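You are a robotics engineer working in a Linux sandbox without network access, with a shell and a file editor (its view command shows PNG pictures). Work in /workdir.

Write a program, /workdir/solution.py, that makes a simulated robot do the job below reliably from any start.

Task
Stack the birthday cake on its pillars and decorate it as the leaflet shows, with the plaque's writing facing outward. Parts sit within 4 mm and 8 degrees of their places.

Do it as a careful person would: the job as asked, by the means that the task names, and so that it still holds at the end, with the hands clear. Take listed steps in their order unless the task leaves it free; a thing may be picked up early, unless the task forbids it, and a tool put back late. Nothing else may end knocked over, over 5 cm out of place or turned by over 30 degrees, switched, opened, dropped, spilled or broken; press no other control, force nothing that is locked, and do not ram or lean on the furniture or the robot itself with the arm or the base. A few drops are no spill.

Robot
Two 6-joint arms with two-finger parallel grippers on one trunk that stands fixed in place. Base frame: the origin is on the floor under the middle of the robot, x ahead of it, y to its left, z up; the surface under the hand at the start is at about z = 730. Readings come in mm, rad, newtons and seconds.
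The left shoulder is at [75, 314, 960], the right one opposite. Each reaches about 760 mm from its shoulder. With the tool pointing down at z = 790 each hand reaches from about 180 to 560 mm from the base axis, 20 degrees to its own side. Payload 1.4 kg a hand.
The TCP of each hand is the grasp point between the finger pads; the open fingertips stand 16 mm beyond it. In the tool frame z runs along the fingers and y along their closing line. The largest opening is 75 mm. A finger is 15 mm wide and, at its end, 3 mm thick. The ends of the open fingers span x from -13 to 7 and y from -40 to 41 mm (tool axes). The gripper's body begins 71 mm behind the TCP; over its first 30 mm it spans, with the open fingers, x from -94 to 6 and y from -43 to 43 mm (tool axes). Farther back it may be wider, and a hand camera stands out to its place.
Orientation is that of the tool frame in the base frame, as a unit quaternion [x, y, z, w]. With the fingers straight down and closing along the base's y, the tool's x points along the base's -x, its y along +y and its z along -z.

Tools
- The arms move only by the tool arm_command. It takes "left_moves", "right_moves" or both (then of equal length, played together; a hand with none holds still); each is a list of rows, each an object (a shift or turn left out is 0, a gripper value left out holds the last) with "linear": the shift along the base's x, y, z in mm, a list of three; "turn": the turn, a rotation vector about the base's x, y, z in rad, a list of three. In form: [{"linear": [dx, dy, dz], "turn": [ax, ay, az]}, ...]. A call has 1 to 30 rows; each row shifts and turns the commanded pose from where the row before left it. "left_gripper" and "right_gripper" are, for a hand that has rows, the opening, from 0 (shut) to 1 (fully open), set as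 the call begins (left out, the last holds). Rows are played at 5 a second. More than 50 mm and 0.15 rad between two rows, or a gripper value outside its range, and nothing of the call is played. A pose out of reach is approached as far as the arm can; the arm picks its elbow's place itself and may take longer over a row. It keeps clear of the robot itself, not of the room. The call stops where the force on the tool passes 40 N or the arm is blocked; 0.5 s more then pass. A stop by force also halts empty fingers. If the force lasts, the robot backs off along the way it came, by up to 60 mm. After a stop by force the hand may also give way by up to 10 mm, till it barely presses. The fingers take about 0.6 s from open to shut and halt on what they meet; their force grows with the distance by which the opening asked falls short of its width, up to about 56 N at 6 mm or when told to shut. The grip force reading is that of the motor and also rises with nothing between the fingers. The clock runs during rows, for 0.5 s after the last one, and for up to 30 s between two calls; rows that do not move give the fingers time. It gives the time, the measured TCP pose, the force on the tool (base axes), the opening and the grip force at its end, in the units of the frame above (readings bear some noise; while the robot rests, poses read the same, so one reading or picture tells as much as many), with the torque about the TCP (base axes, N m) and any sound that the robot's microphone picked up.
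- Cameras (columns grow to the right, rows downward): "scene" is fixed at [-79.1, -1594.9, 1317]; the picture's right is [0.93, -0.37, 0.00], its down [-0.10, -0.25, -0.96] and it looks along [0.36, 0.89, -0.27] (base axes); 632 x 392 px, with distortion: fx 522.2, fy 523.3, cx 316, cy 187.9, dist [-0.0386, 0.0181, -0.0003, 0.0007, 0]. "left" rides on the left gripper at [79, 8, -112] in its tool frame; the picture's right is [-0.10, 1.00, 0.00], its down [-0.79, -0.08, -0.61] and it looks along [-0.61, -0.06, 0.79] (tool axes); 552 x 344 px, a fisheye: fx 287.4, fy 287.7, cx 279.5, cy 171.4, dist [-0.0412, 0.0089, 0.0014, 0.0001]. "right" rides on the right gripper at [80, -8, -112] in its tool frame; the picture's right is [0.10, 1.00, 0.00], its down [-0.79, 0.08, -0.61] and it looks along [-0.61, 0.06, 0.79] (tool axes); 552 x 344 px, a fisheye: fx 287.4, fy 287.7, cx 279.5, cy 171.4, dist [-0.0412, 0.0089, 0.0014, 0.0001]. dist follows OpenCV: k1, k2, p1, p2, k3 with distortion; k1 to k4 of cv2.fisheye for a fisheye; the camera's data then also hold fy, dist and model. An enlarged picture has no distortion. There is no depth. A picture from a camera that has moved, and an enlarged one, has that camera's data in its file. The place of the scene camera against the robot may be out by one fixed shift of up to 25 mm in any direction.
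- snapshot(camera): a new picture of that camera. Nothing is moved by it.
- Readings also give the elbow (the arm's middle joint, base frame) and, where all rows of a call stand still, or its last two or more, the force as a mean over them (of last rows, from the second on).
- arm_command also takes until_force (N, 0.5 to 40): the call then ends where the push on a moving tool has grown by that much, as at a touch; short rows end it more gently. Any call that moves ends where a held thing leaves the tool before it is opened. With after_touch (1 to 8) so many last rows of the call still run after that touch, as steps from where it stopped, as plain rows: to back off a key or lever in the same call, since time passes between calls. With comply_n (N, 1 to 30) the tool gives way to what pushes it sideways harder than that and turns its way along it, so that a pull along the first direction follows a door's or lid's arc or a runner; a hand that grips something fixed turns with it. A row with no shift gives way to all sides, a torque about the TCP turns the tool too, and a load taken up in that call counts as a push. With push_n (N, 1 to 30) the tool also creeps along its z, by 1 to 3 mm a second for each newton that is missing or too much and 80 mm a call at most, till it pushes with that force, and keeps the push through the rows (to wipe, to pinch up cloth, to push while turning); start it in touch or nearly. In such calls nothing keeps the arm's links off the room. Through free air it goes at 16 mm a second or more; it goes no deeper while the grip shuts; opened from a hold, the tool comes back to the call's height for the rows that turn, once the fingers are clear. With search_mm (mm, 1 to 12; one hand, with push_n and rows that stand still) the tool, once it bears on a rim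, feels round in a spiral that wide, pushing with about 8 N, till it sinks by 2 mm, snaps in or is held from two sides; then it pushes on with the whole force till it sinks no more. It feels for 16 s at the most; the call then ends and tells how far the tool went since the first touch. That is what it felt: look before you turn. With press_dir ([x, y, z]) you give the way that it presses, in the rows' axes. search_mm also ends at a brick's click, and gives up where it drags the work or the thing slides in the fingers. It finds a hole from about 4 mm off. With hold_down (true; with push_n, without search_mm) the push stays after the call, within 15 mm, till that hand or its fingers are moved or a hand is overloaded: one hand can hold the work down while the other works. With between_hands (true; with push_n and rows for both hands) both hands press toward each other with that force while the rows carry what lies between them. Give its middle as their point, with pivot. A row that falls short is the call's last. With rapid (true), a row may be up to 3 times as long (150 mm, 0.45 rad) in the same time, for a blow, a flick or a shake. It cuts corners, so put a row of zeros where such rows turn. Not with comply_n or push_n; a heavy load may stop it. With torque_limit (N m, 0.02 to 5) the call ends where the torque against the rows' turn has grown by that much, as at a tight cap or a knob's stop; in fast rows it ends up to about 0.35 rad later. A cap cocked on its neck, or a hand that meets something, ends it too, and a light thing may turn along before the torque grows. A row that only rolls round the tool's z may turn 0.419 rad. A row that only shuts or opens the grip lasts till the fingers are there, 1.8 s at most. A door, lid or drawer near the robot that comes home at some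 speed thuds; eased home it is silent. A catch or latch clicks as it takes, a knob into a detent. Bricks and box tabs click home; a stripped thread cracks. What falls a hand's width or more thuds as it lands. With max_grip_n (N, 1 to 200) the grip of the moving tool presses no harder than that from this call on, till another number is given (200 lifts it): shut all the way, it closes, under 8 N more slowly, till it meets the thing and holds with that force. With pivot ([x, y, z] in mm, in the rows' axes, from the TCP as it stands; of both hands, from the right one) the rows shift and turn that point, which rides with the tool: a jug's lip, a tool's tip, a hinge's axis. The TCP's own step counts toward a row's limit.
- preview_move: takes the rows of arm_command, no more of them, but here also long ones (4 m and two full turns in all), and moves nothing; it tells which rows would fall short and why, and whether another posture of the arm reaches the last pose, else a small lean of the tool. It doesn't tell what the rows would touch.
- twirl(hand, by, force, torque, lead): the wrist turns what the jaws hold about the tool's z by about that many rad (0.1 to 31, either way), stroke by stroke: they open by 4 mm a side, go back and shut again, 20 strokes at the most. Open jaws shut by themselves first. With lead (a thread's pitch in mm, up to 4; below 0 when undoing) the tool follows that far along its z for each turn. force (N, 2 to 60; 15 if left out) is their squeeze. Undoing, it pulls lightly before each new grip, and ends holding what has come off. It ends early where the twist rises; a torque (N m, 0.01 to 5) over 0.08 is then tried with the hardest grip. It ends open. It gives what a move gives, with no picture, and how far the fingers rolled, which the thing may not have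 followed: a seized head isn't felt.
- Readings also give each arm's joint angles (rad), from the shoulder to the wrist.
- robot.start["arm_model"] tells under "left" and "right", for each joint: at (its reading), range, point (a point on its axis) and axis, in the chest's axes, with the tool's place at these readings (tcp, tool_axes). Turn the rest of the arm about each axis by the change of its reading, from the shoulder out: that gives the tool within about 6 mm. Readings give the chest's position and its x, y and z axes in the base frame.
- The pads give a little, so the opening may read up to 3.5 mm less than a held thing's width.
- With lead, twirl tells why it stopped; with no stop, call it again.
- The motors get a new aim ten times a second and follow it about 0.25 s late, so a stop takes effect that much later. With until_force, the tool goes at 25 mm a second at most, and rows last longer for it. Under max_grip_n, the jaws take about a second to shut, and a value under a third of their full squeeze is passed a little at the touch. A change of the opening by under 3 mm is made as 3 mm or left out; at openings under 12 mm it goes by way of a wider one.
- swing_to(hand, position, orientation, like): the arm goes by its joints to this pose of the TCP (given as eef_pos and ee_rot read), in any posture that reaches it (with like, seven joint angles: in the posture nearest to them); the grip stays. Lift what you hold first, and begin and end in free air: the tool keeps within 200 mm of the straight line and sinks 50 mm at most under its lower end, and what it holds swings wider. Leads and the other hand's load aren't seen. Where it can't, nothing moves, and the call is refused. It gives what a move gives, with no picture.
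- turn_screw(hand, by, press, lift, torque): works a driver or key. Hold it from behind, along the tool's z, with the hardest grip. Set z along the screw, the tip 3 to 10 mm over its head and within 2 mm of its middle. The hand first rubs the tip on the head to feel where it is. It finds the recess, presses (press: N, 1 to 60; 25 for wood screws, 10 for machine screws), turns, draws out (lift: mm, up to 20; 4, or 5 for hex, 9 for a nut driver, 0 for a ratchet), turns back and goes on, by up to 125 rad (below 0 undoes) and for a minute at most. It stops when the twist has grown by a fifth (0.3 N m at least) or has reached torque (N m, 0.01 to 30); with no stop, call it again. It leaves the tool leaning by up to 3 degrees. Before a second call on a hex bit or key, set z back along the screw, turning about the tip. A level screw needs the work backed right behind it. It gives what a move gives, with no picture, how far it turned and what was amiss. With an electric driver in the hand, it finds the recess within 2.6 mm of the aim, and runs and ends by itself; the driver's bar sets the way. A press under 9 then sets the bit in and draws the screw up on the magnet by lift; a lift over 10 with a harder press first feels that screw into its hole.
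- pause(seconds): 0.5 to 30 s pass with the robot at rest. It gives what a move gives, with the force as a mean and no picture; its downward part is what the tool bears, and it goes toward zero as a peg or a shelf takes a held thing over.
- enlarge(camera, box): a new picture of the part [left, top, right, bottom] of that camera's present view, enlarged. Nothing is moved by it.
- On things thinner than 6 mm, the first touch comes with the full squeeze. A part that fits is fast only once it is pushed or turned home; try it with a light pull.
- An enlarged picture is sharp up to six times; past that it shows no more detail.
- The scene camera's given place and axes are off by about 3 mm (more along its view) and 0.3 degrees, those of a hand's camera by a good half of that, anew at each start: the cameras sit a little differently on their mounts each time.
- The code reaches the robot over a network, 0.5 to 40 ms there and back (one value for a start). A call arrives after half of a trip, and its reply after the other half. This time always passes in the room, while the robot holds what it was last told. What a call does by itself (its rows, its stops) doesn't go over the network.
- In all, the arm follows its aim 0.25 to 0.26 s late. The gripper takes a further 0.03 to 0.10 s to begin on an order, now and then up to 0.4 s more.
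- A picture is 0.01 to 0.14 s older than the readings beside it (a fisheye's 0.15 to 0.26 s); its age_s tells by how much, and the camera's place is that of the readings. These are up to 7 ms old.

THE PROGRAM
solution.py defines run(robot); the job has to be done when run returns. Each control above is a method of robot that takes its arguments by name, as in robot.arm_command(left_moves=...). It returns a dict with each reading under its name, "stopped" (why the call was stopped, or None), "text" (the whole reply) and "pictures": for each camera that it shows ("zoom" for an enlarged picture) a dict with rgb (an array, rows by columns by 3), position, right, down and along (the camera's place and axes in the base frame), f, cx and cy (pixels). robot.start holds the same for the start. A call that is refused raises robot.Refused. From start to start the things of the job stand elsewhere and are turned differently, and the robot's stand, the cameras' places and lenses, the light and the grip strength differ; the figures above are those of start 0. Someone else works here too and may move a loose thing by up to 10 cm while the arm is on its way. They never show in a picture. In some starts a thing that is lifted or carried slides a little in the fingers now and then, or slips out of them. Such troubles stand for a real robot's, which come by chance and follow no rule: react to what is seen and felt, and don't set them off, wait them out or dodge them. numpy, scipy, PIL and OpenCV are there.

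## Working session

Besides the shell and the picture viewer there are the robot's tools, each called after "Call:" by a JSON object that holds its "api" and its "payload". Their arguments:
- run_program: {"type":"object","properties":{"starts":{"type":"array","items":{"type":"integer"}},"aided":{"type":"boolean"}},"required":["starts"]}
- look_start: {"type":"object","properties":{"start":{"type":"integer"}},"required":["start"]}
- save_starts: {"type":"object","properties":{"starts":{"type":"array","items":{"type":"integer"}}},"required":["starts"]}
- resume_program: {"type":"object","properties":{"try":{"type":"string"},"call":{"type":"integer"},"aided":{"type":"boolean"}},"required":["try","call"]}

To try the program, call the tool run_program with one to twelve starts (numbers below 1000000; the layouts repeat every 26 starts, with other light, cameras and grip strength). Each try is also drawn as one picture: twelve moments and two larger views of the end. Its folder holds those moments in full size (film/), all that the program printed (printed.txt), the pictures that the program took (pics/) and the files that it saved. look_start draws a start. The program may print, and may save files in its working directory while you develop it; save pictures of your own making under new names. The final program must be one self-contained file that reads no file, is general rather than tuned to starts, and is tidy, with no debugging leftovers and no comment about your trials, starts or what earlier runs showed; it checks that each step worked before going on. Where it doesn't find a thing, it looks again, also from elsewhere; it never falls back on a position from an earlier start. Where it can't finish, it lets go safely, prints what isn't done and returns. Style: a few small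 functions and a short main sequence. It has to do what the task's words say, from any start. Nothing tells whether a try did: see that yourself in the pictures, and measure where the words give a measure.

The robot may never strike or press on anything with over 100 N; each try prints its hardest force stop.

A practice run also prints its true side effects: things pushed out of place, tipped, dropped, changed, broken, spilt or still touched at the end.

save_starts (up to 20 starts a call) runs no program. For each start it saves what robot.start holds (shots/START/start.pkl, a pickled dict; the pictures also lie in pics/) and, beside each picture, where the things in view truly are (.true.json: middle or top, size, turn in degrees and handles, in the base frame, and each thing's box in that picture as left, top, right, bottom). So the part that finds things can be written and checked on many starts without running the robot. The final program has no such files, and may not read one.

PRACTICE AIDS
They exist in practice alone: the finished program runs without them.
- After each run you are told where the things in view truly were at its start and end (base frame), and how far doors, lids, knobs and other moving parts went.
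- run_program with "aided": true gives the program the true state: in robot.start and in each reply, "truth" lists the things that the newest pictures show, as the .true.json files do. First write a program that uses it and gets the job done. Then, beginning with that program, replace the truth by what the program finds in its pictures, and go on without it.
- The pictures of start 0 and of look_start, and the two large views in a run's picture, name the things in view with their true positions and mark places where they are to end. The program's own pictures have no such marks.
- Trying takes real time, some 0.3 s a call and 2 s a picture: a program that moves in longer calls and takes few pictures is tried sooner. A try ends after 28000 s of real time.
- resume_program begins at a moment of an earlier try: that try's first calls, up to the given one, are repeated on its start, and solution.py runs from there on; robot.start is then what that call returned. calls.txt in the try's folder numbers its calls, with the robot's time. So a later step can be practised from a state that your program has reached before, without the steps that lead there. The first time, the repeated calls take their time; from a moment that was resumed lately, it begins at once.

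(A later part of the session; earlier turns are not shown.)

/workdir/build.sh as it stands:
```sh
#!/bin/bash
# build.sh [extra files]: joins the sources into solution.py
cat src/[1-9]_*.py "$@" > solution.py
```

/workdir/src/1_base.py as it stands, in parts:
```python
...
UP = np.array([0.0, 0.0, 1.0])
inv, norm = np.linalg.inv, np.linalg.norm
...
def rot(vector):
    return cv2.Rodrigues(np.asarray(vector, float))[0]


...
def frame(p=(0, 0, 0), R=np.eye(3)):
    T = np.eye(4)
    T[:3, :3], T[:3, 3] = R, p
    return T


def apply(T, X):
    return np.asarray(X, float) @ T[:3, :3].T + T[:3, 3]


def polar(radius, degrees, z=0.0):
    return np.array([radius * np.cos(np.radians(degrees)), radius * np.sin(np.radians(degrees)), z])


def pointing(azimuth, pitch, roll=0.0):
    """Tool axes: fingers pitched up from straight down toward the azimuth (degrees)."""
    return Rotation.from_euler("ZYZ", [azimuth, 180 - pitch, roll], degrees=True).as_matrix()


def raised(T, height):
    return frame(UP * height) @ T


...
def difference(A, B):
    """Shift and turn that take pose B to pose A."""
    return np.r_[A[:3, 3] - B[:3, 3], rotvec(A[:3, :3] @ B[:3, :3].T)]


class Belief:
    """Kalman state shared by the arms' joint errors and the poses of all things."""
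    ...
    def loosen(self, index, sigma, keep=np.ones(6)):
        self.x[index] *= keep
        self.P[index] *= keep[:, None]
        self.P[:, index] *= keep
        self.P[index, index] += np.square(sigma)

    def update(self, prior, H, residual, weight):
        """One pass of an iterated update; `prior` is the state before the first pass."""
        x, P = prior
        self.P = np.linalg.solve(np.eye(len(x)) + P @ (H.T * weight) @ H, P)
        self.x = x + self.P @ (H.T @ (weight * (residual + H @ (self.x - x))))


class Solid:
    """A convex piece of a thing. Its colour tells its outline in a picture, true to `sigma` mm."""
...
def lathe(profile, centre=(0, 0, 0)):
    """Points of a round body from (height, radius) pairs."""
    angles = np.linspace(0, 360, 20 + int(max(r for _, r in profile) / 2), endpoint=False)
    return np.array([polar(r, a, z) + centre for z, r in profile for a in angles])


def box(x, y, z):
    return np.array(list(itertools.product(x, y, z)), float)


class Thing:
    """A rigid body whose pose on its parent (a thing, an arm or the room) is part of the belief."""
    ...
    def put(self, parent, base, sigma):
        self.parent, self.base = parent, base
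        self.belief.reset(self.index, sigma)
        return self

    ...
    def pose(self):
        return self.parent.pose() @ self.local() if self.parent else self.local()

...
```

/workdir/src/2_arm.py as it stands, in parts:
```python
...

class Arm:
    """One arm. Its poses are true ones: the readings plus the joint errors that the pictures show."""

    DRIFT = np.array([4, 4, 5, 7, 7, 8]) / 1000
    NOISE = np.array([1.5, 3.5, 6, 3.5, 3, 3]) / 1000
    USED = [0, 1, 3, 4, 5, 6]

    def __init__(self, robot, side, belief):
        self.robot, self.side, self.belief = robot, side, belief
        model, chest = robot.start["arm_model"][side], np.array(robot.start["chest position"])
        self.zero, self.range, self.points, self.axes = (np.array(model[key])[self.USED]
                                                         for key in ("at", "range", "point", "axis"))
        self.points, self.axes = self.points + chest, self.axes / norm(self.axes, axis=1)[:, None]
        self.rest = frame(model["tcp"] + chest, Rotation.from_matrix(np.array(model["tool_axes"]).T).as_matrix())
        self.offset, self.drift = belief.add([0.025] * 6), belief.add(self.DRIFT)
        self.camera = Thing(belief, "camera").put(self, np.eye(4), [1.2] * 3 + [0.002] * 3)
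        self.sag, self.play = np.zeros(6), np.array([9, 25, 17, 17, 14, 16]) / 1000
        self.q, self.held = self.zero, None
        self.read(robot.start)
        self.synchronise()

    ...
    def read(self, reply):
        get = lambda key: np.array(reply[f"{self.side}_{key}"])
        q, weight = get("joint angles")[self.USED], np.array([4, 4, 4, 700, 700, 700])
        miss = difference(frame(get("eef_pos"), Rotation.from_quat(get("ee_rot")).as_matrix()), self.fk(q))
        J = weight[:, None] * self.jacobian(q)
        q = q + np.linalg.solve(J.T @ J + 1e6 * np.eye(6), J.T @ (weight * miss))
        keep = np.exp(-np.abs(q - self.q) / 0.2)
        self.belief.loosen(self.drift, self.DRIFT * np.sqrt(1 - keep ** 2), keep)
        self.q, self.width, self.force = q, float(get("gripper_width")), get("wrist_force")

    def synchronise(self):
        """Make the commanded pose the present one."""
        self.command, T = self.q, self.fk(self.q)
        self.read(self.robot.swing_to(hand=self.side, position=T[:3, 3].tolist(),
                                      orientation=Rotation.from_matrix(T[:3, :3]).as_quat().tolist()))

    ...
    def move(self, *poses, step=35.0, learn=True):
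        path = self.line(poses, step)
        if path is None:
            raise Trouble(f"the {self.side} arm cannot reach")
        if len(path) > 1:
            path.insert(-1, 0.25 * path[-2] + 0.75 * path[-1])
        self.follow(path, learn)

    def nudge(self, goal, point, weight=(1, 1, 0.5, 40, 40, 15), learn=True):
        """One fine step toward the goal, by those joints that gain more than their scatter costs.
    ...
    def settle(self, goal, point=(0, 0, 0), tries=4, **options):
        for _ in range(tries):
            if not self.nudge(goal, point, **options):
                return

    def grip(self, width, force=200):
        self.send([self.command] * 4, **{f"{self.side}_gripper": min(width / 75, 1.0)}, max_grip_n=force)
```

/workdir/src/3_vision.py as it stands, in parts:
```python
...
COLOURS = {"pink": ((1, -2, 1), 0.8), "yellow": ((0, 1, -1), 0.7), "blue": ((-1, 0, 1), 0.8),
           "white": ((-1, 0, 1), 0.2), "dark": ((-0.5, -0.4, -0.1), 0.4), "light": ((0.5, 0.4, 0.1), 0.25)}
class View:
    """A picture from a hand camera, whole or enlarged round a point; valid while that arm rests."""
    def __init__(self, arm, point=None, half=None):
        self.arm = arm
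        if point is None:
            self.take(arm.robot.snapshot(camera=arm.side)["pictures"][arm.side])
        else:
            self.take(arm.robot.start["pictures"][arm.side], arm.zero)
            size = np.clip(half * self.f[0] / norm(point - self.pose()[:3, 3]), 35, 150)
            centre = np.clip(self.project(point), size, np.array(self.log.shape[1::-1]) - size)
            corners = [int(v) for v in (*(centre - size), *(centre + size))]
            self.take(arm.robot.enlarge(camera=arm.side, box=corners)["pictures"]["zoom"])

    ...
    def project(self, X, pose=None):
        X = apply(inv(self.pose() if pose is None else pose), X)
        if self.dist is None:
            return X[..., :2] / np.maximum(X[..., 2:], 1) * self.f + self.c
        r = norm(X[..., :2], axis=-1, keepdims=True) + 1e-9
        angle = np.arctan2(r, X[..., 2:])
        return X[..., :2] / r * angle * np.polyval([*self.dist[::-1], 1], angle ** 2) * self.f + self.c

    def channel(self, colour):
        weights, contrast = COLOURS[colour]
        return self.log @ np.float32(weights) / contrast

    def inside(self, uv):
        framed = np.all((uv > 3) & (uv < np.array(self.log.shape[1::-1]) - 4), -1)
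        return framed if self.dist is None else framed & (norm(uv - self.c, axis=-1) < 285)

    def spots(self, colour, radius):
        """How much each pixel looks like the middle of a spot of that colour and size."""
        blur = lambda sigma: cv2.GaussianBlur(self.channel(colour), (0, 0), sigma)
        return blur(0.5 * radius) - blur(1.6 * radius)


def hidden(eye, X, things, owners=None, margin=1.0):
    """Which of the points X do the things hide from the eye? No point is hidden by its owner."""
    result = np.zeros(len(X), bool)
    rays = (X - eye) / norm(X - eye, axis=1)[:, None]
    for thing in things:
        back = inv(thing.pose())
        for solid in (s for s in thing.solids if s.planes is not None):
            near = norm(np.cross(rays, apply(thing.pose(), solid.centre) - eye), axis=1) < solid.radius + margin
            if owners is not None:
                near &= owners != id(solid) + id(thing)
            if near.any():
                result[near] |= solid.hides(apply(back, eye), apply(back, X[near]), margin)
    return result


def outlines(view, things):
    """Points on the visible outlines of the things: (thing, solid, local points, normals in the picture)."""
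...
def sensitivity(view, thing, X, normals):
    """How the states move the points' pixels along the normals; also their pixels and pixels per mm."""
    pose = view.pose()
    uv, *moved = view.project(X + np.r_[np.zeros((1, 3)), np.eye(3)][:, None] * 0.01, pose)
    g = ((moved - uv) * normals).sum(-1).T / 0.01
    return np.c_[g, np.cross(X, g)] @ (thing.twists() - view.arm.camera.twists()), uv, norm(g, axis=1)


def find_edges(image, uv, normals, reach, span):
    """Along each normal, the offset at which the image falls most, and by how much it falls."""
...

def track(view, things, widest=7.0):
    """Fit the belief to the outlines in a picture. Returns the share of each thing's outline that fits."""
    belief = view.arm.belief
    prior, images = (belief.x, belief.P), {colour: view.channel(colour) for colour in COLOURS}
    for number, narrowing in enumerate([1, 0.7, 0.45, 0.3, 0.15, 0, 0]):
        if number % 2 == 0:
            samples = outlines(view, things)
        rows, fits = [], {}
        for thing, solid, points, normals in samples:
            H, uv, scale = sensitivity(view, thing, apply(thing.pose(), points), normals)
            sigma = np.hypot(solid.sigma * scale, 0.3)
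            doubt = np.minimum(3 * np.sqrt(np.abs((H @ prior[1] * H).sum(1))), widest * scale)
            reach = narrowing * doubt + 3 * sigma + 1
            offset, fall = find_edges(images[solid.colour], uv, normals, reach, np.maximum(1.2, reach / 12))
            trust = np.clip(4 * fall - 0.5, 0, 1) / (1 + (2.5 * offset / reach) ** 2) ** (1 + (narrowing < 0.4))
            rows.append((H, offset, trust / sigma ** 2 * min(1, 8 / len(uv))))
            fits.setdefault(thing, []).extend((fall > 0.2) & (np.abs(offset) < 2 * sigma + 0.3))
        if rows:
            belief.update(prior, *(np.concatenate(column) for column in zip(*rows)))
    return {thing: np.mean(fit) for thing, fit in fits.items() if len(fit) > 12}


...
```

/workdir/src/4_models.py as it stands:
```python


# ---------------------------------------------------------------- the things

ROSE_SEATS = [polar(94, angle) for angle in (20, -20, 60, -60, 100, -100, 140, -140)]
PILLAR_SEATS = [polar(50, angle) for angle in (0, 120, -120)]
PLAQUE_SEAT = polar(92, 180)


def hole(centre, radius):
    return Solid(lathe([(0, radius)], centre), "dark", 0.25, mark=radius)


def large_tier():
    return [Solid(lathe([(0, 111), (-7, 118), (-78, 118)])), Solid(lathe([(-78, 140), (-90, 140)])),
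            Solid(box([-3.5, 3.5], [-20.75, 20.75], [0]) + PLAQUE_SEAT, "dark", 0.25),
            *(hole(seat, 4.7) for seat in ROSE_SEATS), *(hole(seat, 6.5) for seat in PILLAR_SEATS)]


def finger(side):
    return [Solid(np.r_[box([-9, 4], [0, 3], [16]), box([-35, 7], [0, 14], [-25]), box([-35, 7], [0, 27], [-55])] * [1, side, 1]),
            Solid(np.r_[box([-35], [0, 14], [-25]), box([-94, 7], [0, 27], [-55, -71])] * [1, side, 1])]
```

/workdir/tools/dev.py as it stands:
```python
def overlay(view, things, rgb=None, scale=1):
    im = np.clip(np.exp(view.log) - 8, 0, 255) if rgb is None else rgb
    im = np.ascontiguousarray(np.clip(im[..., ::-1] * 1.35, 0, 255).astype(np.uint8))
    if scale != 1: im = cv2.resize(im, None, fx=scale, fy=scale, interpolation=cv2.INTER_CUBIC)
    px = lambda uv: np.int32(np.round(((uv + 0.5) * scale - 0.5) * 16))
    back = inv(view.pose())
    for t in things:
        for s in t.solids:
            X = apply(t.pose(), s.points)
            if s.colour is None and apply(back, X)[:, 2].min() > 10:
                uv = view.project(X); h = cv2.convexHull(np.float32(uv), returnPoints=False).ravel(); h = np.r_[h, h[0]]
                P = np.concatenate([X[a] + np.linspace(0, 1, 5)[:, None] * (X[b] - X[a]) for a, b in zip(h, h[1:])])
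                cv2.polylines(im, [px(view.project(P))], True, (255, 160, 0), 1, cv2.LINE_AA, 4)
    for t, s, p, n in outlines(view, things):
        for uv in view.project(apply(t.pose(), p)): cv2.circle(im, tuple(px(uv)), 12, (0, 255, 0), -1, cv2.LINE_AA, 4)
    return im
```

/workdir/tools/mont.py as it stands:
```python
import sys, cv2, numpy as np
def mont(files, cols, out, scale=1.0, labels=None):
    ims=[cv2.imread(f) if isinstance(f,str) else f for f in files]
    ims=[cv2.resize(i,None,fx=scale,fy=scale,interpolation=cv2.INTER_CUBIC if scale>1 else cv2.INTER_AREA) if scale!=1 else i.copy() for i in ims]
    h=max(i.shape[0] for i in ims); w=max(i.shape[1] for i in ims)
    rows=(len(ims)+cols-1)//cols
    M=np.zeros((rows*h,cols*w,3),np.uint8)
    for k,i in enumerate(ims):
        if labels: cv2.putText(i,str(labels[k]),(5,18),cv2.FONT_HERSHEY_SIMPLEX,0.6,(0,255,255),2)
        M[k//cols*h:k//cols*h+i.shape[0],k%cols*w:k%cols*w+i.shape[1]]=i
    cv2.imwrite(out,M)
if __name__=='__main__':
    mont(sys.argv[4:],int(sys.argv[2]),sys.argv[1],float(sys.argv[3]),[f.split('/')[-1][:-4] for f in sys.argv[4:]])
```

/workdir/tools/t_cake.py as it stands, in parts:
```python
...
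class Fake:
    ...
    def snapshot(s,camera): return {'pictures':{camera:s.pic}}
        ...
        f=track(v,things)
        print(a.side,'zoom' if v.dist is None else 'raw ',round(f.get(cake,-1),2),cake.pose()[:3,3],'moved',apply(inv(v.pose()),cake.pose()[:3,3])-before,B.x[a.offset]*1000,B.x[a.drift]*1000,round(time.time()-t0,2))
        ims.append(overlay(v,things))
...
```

View /workdir/view/t.png

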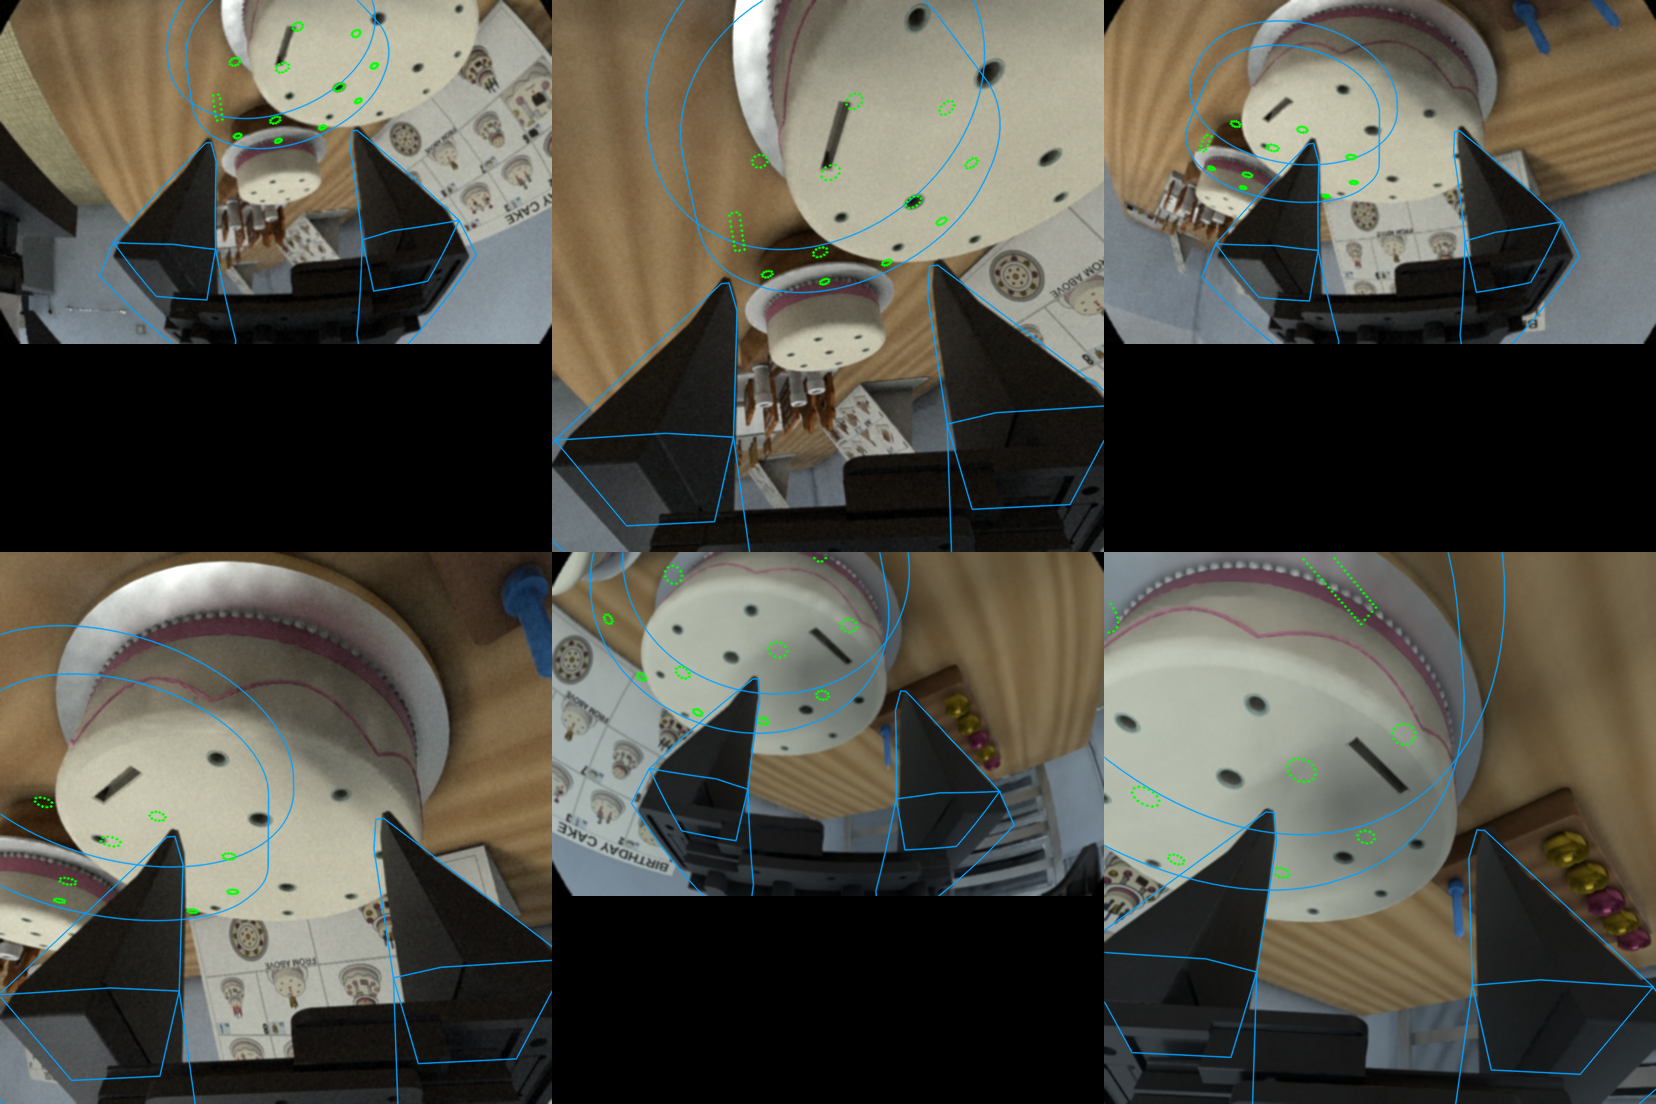

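```bash
cd /workdir && python3 - <<'EOF'
import re
s=open('src/3_vision.py').read()
old=s[s.index('        blur = lambda sigma'):s.index('def hidden')]
s=s.replace(old,'''        image = cv2.GaussianBlur(self.channel(colour), (0, 0), 0.35 * radius)
        ring = [cv2.warpAffine(image, np.c_[np.eye(2), polar(1.8 * radius + 1, angle)[:2]], image.shape[::-1],
                               borderMode=cv2.BORDER_REPLICATE) for angle in range(0, 360, 30)]
        return image - np.sort(ring, axis=0)[-3]


''')
open('src/3_vision.py','w').write(s)
s=open('tools/t_cake.py').read()
s=s.replace("print(a.side,'zoom'","len(ims)%8<2 and print(a.side,'zoom'")
open('tools/t_cake.py','w').write(s)
EOF
python3 tools/t_cake.py
```

```text
search 0.60744417 [610. -50. 820.] 0.23367738723754883
(9, 9) 1.1179742813110352
left raw  0.82 [575.7 -27.2 820. ] moved [ 0.9 -0.6  1.3] [ -4.7  -2.2  13.3  38.4 -12.5  12.5] [-0.1 -0.1  0.5  3.  -1.   1.3] 1.29
left zoom 0.72 [592.1   6.  820. ] moved [0.9 0.3 0.2] [-59.  -15.2  35.1  27.4  -6.6  22.7] [-1.5 -0.4  1.4  2.1 -0.5  2.3] 0.13
left raw  0.89 [596.8   6.8 820. ] moved [-0.2 -4.4 -0.6] [-56.   12.5  -7.4  36.3   4.1  42.1] [ 0.9 -0.6 -3.7 -0.1  0.3  0.2] 0.12
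left zoom 0.82 [597.2   6.9 820. ] moved [ 0.1  0.2 -0.2] [-56.2  14.6 -10.4  37.2   4.1  42.6] [ 1.1 -0.2 -3.8 -0.2  0.3  1. ] 0.12
left raw  0.74 [595.6   6.8 820.1] moved [1.  6.2 1.1] [-55.9   7.4  -0.2  38.3   4.   45.2] [-2.7  3.9  3.  -0.3  0.3  2.6] 0.12
left zoom 0.76 [595.8   6.7 820.1] moved [0.1 0.1 0. ] [-56.2   7.5  -0.1  37.7   4.1  45.4] [-2.5  3.4  4.4 -1.5  0.7  2.7] 0.08
left raw  0.8 [597.1   6.8 820.1] moved [-5.8 -1.3  0.8] [-57.7  13.6  -7.2  36.7   3.6  45.8] [-5.1  0.4  0.2 -1.4  1.1 -1.1] 0.11
left zoom 0.79 [597.2   6.7 820.1] moved [ 0.1  0.1 -0.3] [-58.3  15.1  -8.4  36.7   3.   44.7] [-4.9  1.4 -0.8 -1.1  0.8 -0.6] 0.1
search 0.9734987 [581.8 -33.3 820.1] 0.2289140224456787
(2, 11) 0.9509475231170654
right raw  0.09 [597.5   6.2 820.1] moved [-0.4 -0.7 -2. ] [  0.5  19.4  -4.3 -17.3 -12.   12.4] [ 0.   0.5 -0.2 -1.4 -0.9  1.3] 1.09
right zoom 0.08 [597.4   6.1 820.1] moved [-0.   0.1 -0.7] [  1.4  20.8  -4.8 -18.5  -9.9  12.3] [ 0.   0.5 -0.2 -1.5 -0.8  1.3] 0.15
right raw  0.12 [599.4   9.  820.1] moved [ 0.6  1.4 -0.2] [ 23.9   4.4  46.6 -66.4  25.6  33.8] [-0.7  0.9  2.1  0.8  2.8 -5.8] 0.14
right zoom 0.07 [599.4   9.  820.1] moved [ 0.  -0.   0.2] [ 24.3   4.3  46.5 -65.9  26.4  34.2] [-0.6  0.7  2.1  1.1  3.3 -5.9] 0.12
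right raw  0.08 [599.5   9.  820.1] moved [ 1.3 -1.1 -0.2] [ 14.8   2.8  40.9 -53.1  17.5  34.4] [-11.   -3.6   0.1   9.    2.   15.3] 0.11
right zoom 0.09 [599.4   8.9 820.1] moved [ 0.1  0.1 -0.1] [ 14.3   2.5  41.7 -53.4  16.8  34. ] [-11.2  -3.3  -0.    9.    1.5  15.6] 0.11
right raw  0.1 [599.8   9.9 820.1] moved [ 5.5 -0.  -0.4] [ 17.2   6.6  33.8 -48.8  18.7  36.6] [ -3.1  -0.8   0.7   1.3  10.1 -13.3] 0.18
right zoom 0.08 [599.8   9.7 820.1] moved [ 0.2 -0.1 -0.5] [ 16.7   6.1  35.3 -49.7  18.2  36.5] [ -3.6  -0.2   0.7   0.6   9.4 -12.4] 0.16
```

View /workdir/view/t.png

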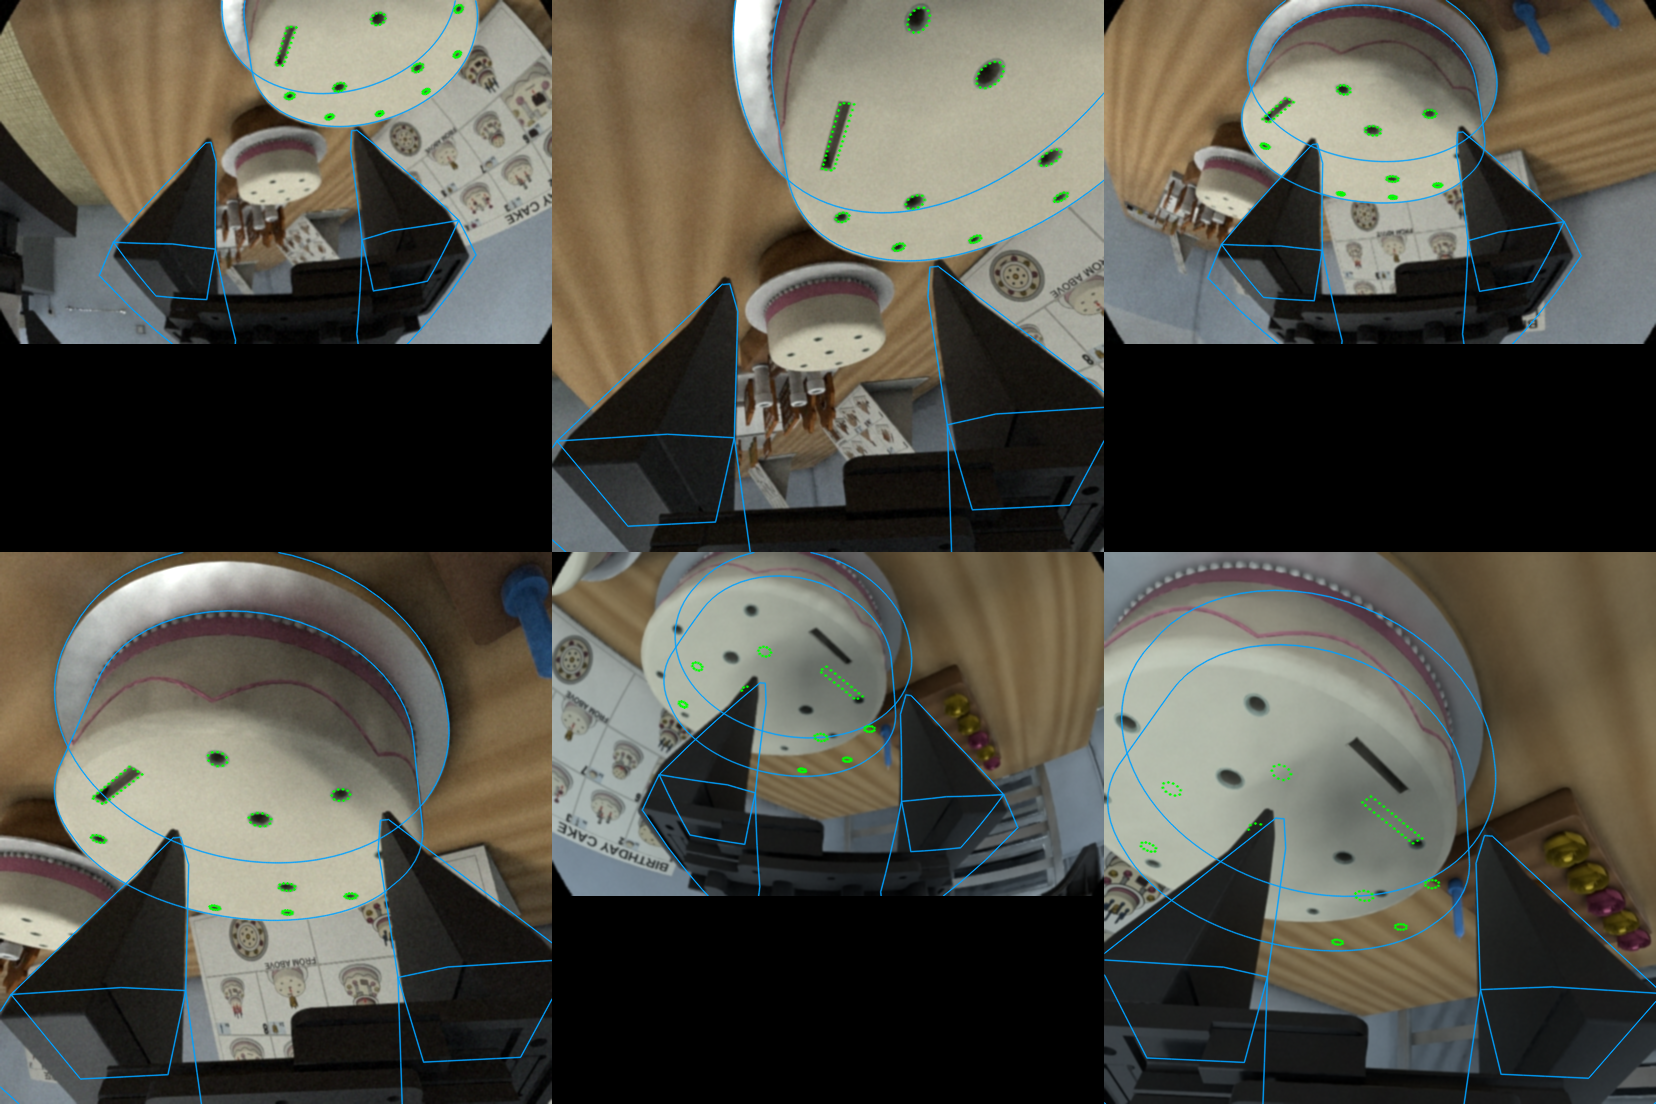

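```bash
cd /workdir && python3 - <<'EOF'
s=open('src/3_vision.py').read()
a=s.index('def track(');
s=s[:a]+'''def track(view, things, prior, widest=7.0):
    """Fit the belief to the outlines in a picture. Returns the share of each thing's outline that fits."""
    belief = view.arm.belief
    P, images = belief.P, {colour: view.channel(colour) for colour in COLOURS}
    for number, narrowing in enumerate([1, 0.7, 0.45, 0.3, 0.15, 0, 0]):
        if number % 2 == 0:
            samples = outlines(view, things)
        rows, fits = [], {}
        for thing, solid, points, normals in samples:
            H, uv, scale = sensitivity(view, thing, apply(thing.pose(), points), normals)
            sigma = np.hypot(solid.sigma * scale, 0.3)
            doubt = np.minimum(3 * np.sqrt(np.abs((H @ P * H).sum(1))), widest * scale)
            reach = narrowing * doubt + 3 * sigma + 1
            offset, fall = find_edges(images[solid.colour], uv, normals, reach, np.maximum(1.2, reach / 12))
            trust = np.clip(4 * fall - 0.5, 0, 1) / (1 + (2.5 * offset / reach) ** 2) ** (1 + (narrowing < 0.4))
            rows.append((H, offset, trust / sigma ** 2 * min(1, 8 / len(uv))))
            fits.setdefault(thing, []).extend((fall > 0.2) & (np.abs(offset) < 2 * sigma + 0.3))
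        if rows:
            belief.update(prior, *(np.concatenate(column) for column in zip(*rows)))
    return {thing: np.mean(fit) for thing, fit in fits.items() if len(fit) > 12}


def marks(view, group):
    """The group's landmarks: (thing, its point, map of likely middles, pixels per mm)."""
    found, maps = [], {}
    for thing in group:
        for solid in (s for s in thing.solids if s.mark):
            scale = view.f[0] / norm(apply(thing.pose(), solid.centre) - view.pose()[:3, 3])
            key = solid.colour, round(1.25 ** round(np.log(np.clip(solid.mark * scale, 2, 50)) / np.log(1.25)))
            if key not in maps:
                maps[key] = view.spots(*key)
            found.append((thing, solid.centre, maps[key], scale))
    return found


def search(view, landmarks, middle, span, swing):
    """Try the landmarks at all shifts and turns about the middle; yields the likeliest motions."""
    grid = np.arange(-span, span + 1, 4.0)
    shifts, turns = box(grid, grid, [0]), [rot(UP * angle) for angle in np.arange(-swing, swing + 0.01, 0.06)]
    score = 0
    for thing, point, spots, scale in landmarks:
        spots = ndimage.maximum_filter(np.clip(spots, 0, 0.5), int(7 * scale) | 1)
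        spots = cv2.GaussianBlur(spots, (0, 0), 2 * scale)
        X = middle + np.array([R @ (apply(thing.pose(), point) - middle) for R in turns])
        uv = view.project(X[:, None] + shifts)
        score += view.inside(uv) * ndimage.map_coordinates(spots, uv.transpose(2, 0, 1)[::-1], order=1)
    for _ in range(3):
        turn, shift = np.unravel_index(score.argmax(), score.shape)
        yield frame(middle + shifts[shift], turns[turn]) @ frame(-middle)
        score[max(turn - 3, 0):turn + 4, norm(shifts - shifts[shift], axis=1) < 15] = 0


def align(view, landmarks, things, prior, motion):
    """Fit the belief coarsely to the landmarks, looking for them first where the motion takes them."""
    for reach in (10, 10, 8, 5, 4):
        rows = []
        for thing, point, spots, scale in landmarks:
            X = apply(thing.pose(), point)
            H, uv, _ = sensitivity(view, thing, np.array([X, X]), np.eye(2))
            X = apply(motion, X)
            guess = view.project(X)
            if view.inside(guess) and not hidden(view.pose()[:3, 3], X[None], view.arm.body)[0]:
                v, u = np.indices(spots.shape)
                best = np.where(np.hypot(u - guess[0], v - guess[1]) < reach * scale + 1, spots, -1).argmax()
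                spot = np.array([u.flat[best], v.flat[best]])
                if spots.flat[best] > 0.12 and norm(spot - guess) < reach * scale:
                    rows.append((H, spot - uv[0], np.full(2, 1 / (0.5 + scale ** 2 + 0.1 * norm(spot - guess) ** 2))))
        if rows:
            view.arm.belief.update(prior, *(np.concatenate(column) for column in zip(*rows)))
        motion = np.eye(4)
'''
s=s.replace("def align(view, landmarks, things, prior, motion)","def align(view, landmarks, prior, motion)")
s=s.replace('''        self.arm = arm
        if point is None:''','''        self.arm = arm
        arm.belief.loosen(arm.drift, [0.0008] * 6)
        if point is None:''')
open('src/3_vision.py','w').write(s)

s=open('src/1_base.py').read()
s=s.replace('''    return np.array([polar(r, a, z) + centre for z, r in profile for a in angles])''','''    rings = [ring for a, b in zip(profile, profile[1:]) for ring in np.linspace(a, b, int(abs(a[0] - b[0]) / 20) + 2)[1:]]
    return np.array([polar(r, a, z) + centre for z, r in profile[:1] + rings for a in angles])''')
open('src/1_base.py','w').write(s)

s=open('src/2_arm.py').read()
s=s.replace('''class Arm:''','''def finger(side):
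    tip, knee = box([-9, 4], [0, 3], [16.5]), box([-35], [0, 14], [-25])
    pieces = [np.r_[tip, knee, box([-35, 7], [0, 27], [-55])], np.r_[knee, box([-94, 7], [0, 27], [-55, -71])]]
    return [Solid(piece * [1, side, 1]) for piece in pieces]


def palm(side):
    return [Solid(box([-94, 6], [-45, 45], [-60, -101])), Solid(lathe([(-101, 34), (-275, 36)], (-44, 0, 0))),
            Solid(np.r_[box([-10], [-10, 10], [-122, -145]), box([72, 108], side * 8 + np.array([-17, 17]), [-113, -147])])]


class Arm:''')
s=s.replace('''        self.sag, self.play''','''        self.body = [Thing(belief, "hand", solids).put(self, np.eye(4), [0] * 6)
                     for solids in (finger(1), finger(-1), palm(1 if side == "left" else -1))]
        self.sag, self.play''')
s=s.replace('''get("wrist_force")
''','''get("wrist_force")
        self.body[0].base, self.body[1].base = frame([0, self.width / 2, 0]), frame([0, -self.width / 2, 0])

    def azimuth(self, point):
        """The direction from this arm's base to the point, in degrees."""
        return np.degrees(np.arctan2(*(point[:2] - self.points[0, :2])[::-1]))
''')
open('src/2_arm.py','w').write(s)
s=open('src/4_models.py').read()
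s=s[:s.index('\n\ndef finger')]
open('src/4_models.py','w').write(s)
EOF
cat > /tmp/survey.py <<'EOF'
import pickle
exec_dev=None
def viewpoint(point, azimuth, pitch, distance, lean=22):
    R = pointing(azimuth, pitch)
    return frame(point - R @ (distance * np.array([-np.sin(np.radians(lean)), 0, np.cos(np.radians(lean))]) + [79, 0, -112]), R)
def run(robot):
    np.set_printoptions(precision=1,suppress=True,linewidth=200)
    B=Belief(); A={s:Arm(robot,s,B) for s in ('left','right')}; L,R=A['left'],A['right']
    cake=Thing(B,'cake',large_tier()).put(None,frame([610,-10,820]),[60,60,0.3,0,0,0.15])
    shots=[]
    def keep(v,tag):
        shots.append(dict(tag=tag,log=v.log.astype(np.float16),f=v.f,c=v.c,dist=v.dist,pose=v.pose(),tools={s:a.pose() for s,a in A.items()},widths={s:a.width for s,a in A.items()},side=v.arm.side,cake=cake.pose()))
        pickle.dump(shots,open('shots.pkl','wb'))
    def see(a,v,lost=False,tag='cake'):
        things=[cake]+a.body; prior=B.x.copy(),B.P.copy()
        if lost:
            lm=marks(v,[cake])
            for M in search(v,lm,cake.pose()[:3,3],120,0.3):
                B.x,B.P=prior[0].copy(),prior[1].copy(); align(v,lm,prior,M); f=track(v,things,prior)
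                if f.get(cake,0)>0.5: break
        else: f=track(v,things,prior)
        print(a.side,round(f.get(cake,-1),2),cake.pose()[:3,3],B.x[a.offset]*1000,B.x[a.drift]*1000); keep(v,tag)
    park=lambda a:a.move(frame([270,430*(1 if a is L else -1),990],pointing(30*(1 if a is L else -1),5)))
    park(L); park(R)
    for a in (L,R):
        for k,(daz,pitch,d,lean) in enumerate([(0,30,340,22),(25,30,280,22),(-25,25,260,22),(0,15,260,35)]):
            c=cake.pose()[:3,3]
            try: a.move(viewpoint(c,a.azimuth(c)+daz,pitch,d,lean))
            except Trouble as e: print(e); continue
            see(a,View(a),k<2)
        park(a)
    blk=np.array([387,-373,780.]); st=np.array([551,-301,844.]); tray=np.array([490,257,762.])
    Rb=rot(UP*np.radians(-10)); pil=blk+Rb@[-28,-30,0]; plq=blk+Rb@[-28,30,0]
    R.move(viewpoint(blk,-10,10,260)); keep(View(R),'blk'); keep(View(R,blk+UP*20,80),'blkz')
    for t in robot.snapshot(camera='right').get('truth',[]):
        if 'pillar' in t['name'] or 'plaque' in t['name']: print(t)
    R.move(viewpoint(st,0,20,250)); keep(View(R),'st'); keep(View(R,st,100),'stz')
    R.move(raised(R.pose(),20))
    def inspect(a,o,P,tag,half):
        keep(View(a,P,half),tag+'_own')
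    # pillar
    for name,P,h,w in (('pil',pil,45,45),('plq',plq,26,72)):
        G=frame(P+UP*h,pointing(-10,20)); R.grip(w); R.move(raised(G,70)); R.move(raised(G,30)); R.settle(raised(G,30)); keep(View(R,P+UP*25,45),name+'_pre')
        R.move(G,step=10); R.settle(G); keep(View(R,P+UP*25,45),name+'_at'); R.grip(0,15); R.grip(0,15); print(name,'width',R.width); G=R.pose()
        keep(View(R,P+UP*25,45),name+'_held')
        R.move(raised(G,60),step=6); print(name,'err',difference(R.pose(),raised(G,60))[:3],R.width); keep(View(R,P+UP*60,45),name+'_up')
        S=frame([400,-130,900],pointing(20,20)); R.move(raised(G,110),S)
        keep(View(R,S[:3,3]-UP*25,45),name+'_own')
        for az in (-70,-35):
            L.move(viewpoint(S[:3,3]-UP*20,az,50,270,36)); keep(View(L,S[:3,3]-UP*20,70),name+'_side')
        keep(View(L),name+'_sideraw'); keep(View(L,S[:3,3]+UP*50-[30,10,0],130),name+'_grip')
        park(L)
        R.move(raised(G,110),raised(G,50)); R.settle(raised(G,45),point=(0,0,60)); 
        for z in (35,25,15,5): R.nudge(raised(G,z),(0,0,60)); print(z,difference(R.pose(),raised(G,z))[:3])
        R.grip(w); R.move(raised(G,90),step=10); keep(View(R,P+UP*25,45),name+'_after')
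    print('play',R.play*1000,R.sag*1000)
    park(R)
    L.move(viewpoint(tray,0,10,250)); keep(View(L),'tray'); keep(View(L,tray,110),'trayz')
    L.move(viewpoint(tray+UP*20,0,45,230,32)); keep(View(L,tray+[-40,-15,10],50),'traylow'); keep(View(L,tray+[45,15,25],50),'traylow2')
EOF
./build.sh /tmp/survey.py
```

```text
(no output)
```

Call:
{"api": "run_program", "payload": {"starts": [4], "aided": true}}

```text
start 4: the program ran to its end; ended at 170 s after 106 calls; force stops 0; side effects: none; picture: runs/013_start4/film.png
truly, at the start (base frame, mm): large cake tier middle [604.0, -46.0, 775.0], turned -89.0 degrees; small cake tier middle [551.0, -301.0, 807.0], turned -90.0 degrees; pink sugar rose middle [410.0, 340.0, 760.0], turned -72.0 degrees; yellow sugar rose middle [425.0, 290.0, 760.0], turned -72.0 degrees; pink sugar rose middle [441.0, 241.0, 760.0], turned -72.0 degrees; yellow sugar rose middle [457.0, 191.0, 760.0], turned -72.0 degrees; yellow sugar rose middle [473.0, 142.0, 760.0], turned -72.0 degrees; pink sugar rose middle [458.0, 356.0, 760.0], turned -72.0 degrees; yellow sugar rose middle [474.0, 306.0, 760.0], turned -72.0 degrees; pink sugar rose middle [490.0, 257.0, 760.0], turned -72.0 degrees; gold crown middle [506.0, 207.0, 765.0], turned -72.0 degrees; blue candle middle [522.0, 158.0, 782.0], turned -72.0 degrees; blue candle middle [507.0, 371.0, 782.0], turned -72.0 degrees; blue candle middle [523.0, 322.0, 782.0], turned -72.0 degrees; blue candle middle [539.0, 272.0, 782.0], turned -72.0 degrees; blue candle middle [554.0, 223.0, 782.0], turned -72.0 degrees
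truly, at the end (base frame, mm): large cake tier middle [604.0, -46.0, 775.0], turned -89.0 degrees; small cake tier middle [551.0, -301.0, 807.0], turned -90.0 degrees; pink sugar rose middle [410.0, 340.0, 760.0], turned -72.0 degrees; yellow sugar rose middle [425.0, 290.0, 760.0], turned -72.0 degrees; pink sugar rose middle [441.0, 241.0, 760.0], turned -72.0 degrees; yellow sugar rose middle [457.0, 191.0, 760.0], turned -72.0 degrees; yellow sugar rose middle [473.0, 142.0, 760.0], turned -72.0 degrees; pink sugar rose middle [458.0, 356.0, 760.0], turned -72.0 degrees; yellow sugar rose middle [474.0, 306.0, 760.0], turned -72.0 degrees; pink sugar rose middle [490.0, 257.0, 760.0], turned -72.0 degrees; gold crown middle [506.0, 207.0, 765.0], turned -72.0 degrees; blue candle middle [522.0, 158.0, 782.0], turned -72.0 degrees; blue candle middle [507.0, 371.0, 782.0], turned -72.0 degrees; blue candle middle [523.0, 322.0, 782.0], turned -72.0 degrees; blue candle middle [539.0, 272.0, 782.0], turned -72.0 degrees; blue candle middle [554.0, 223.0, 782.0], turned -72.0 degrees
left -1 [610. -10. 820.] [0. 0. 0. 0. 0. 0.] [0. 0. 0. 0. 0. 0.]
left -1 [703.8 -45.7 820. ] [  7.2 -31.   -2.   30.1 -32.    1.4] [ 0.2 -0.8 -0.1  2.4 -2.5  0.1]
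the left arm cannot reach
the left arm cannot reach
right -1 [703.8 -45.7 820. ] [0. 0. 0. 0. 0. 0.] [0. 0. 0. 0. 0. 0.]
the right arm cannot reach
the right arm cannot reach
the right arm cannot reach
{'name': 'chocolate plaque', 'centre': [365.0, -339.0, 792.0], 'size': [52.0, 5.0, 46.0], 'yaw': -100.0, 'tilt': 0, 'foot_top_z': [769.0, 815.0]}
{'name': 'white pillar', 'centre': [355.0, -398.0, 789.0], 'size': [26.0, 26.0, 105.0], 'yaw': -100.0, 'tilt': 0, 'foot_top_z': [737.0, 842.0]}
{'name': 'white pillar', 'centre': [420.0, -348.0, 789.0], 'size': [26.0, 26.0, 105.0], 'yaw': -100.0, 'tilt': 0, 'foot_top_z': [737.0, 842.0]}
pil width 24.2
pil err [-0.6  0.3 -0.8] 24.2
35 [ 1.4 -0.3  0.4]
25 [ 1.9 -0.4  0.2]
15 [ 2.6 -0.6  1.5]
5 [-1.5  0.3  1. ]
plq width 50.4
plq err [ 0.4 -0.2  0.2] 50.4
35 [ 0.6 -0.1 -0.2]
25 [ 2.3 -0.5  1.6]
15 [ 3.7 -0.5  0.7]
5 [1.  0.4 0.7]
play [ 6.5 18.5 16.6 15.3 11.  12.8] [-1.8 -4.1 -2.6 -2.1  0.7 -4.8]
```

```bash
cd /workdir && ls runs/013_start4/pics/*.png | tr '\n' ' ' | sed 's#runs/013_start4/pics/##g'; python3 tools/mont.py view/t.png 4 0.8 $(ls runs/013_start4/pics/*.png | sed -n '4,19p')
```

```text
000_left.png 000_right.png 000_scene.png 007_left.png 010_left.png 014_right.png 018_right.png 019_zoom.png 020_right.png 022_right.png 024_zoom.png 034_zoom.png 041_zoom.png 045_zoom.png 047_zoom.png 050_zoom.png 053_zoom.png 055_zoom.png 056_left.png 057_zoom.png 074_zoom.png 084_zoom.png 091_zoom.png 095_zoom.png 097_zoom.png 100_zoom.png 102_zoom.png 105_zoom.png 106_left.png 107_zoom.png 122_zoom.png 126_left.png 127_zoom.png 129_zoom.png 130_zoom.png 
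```

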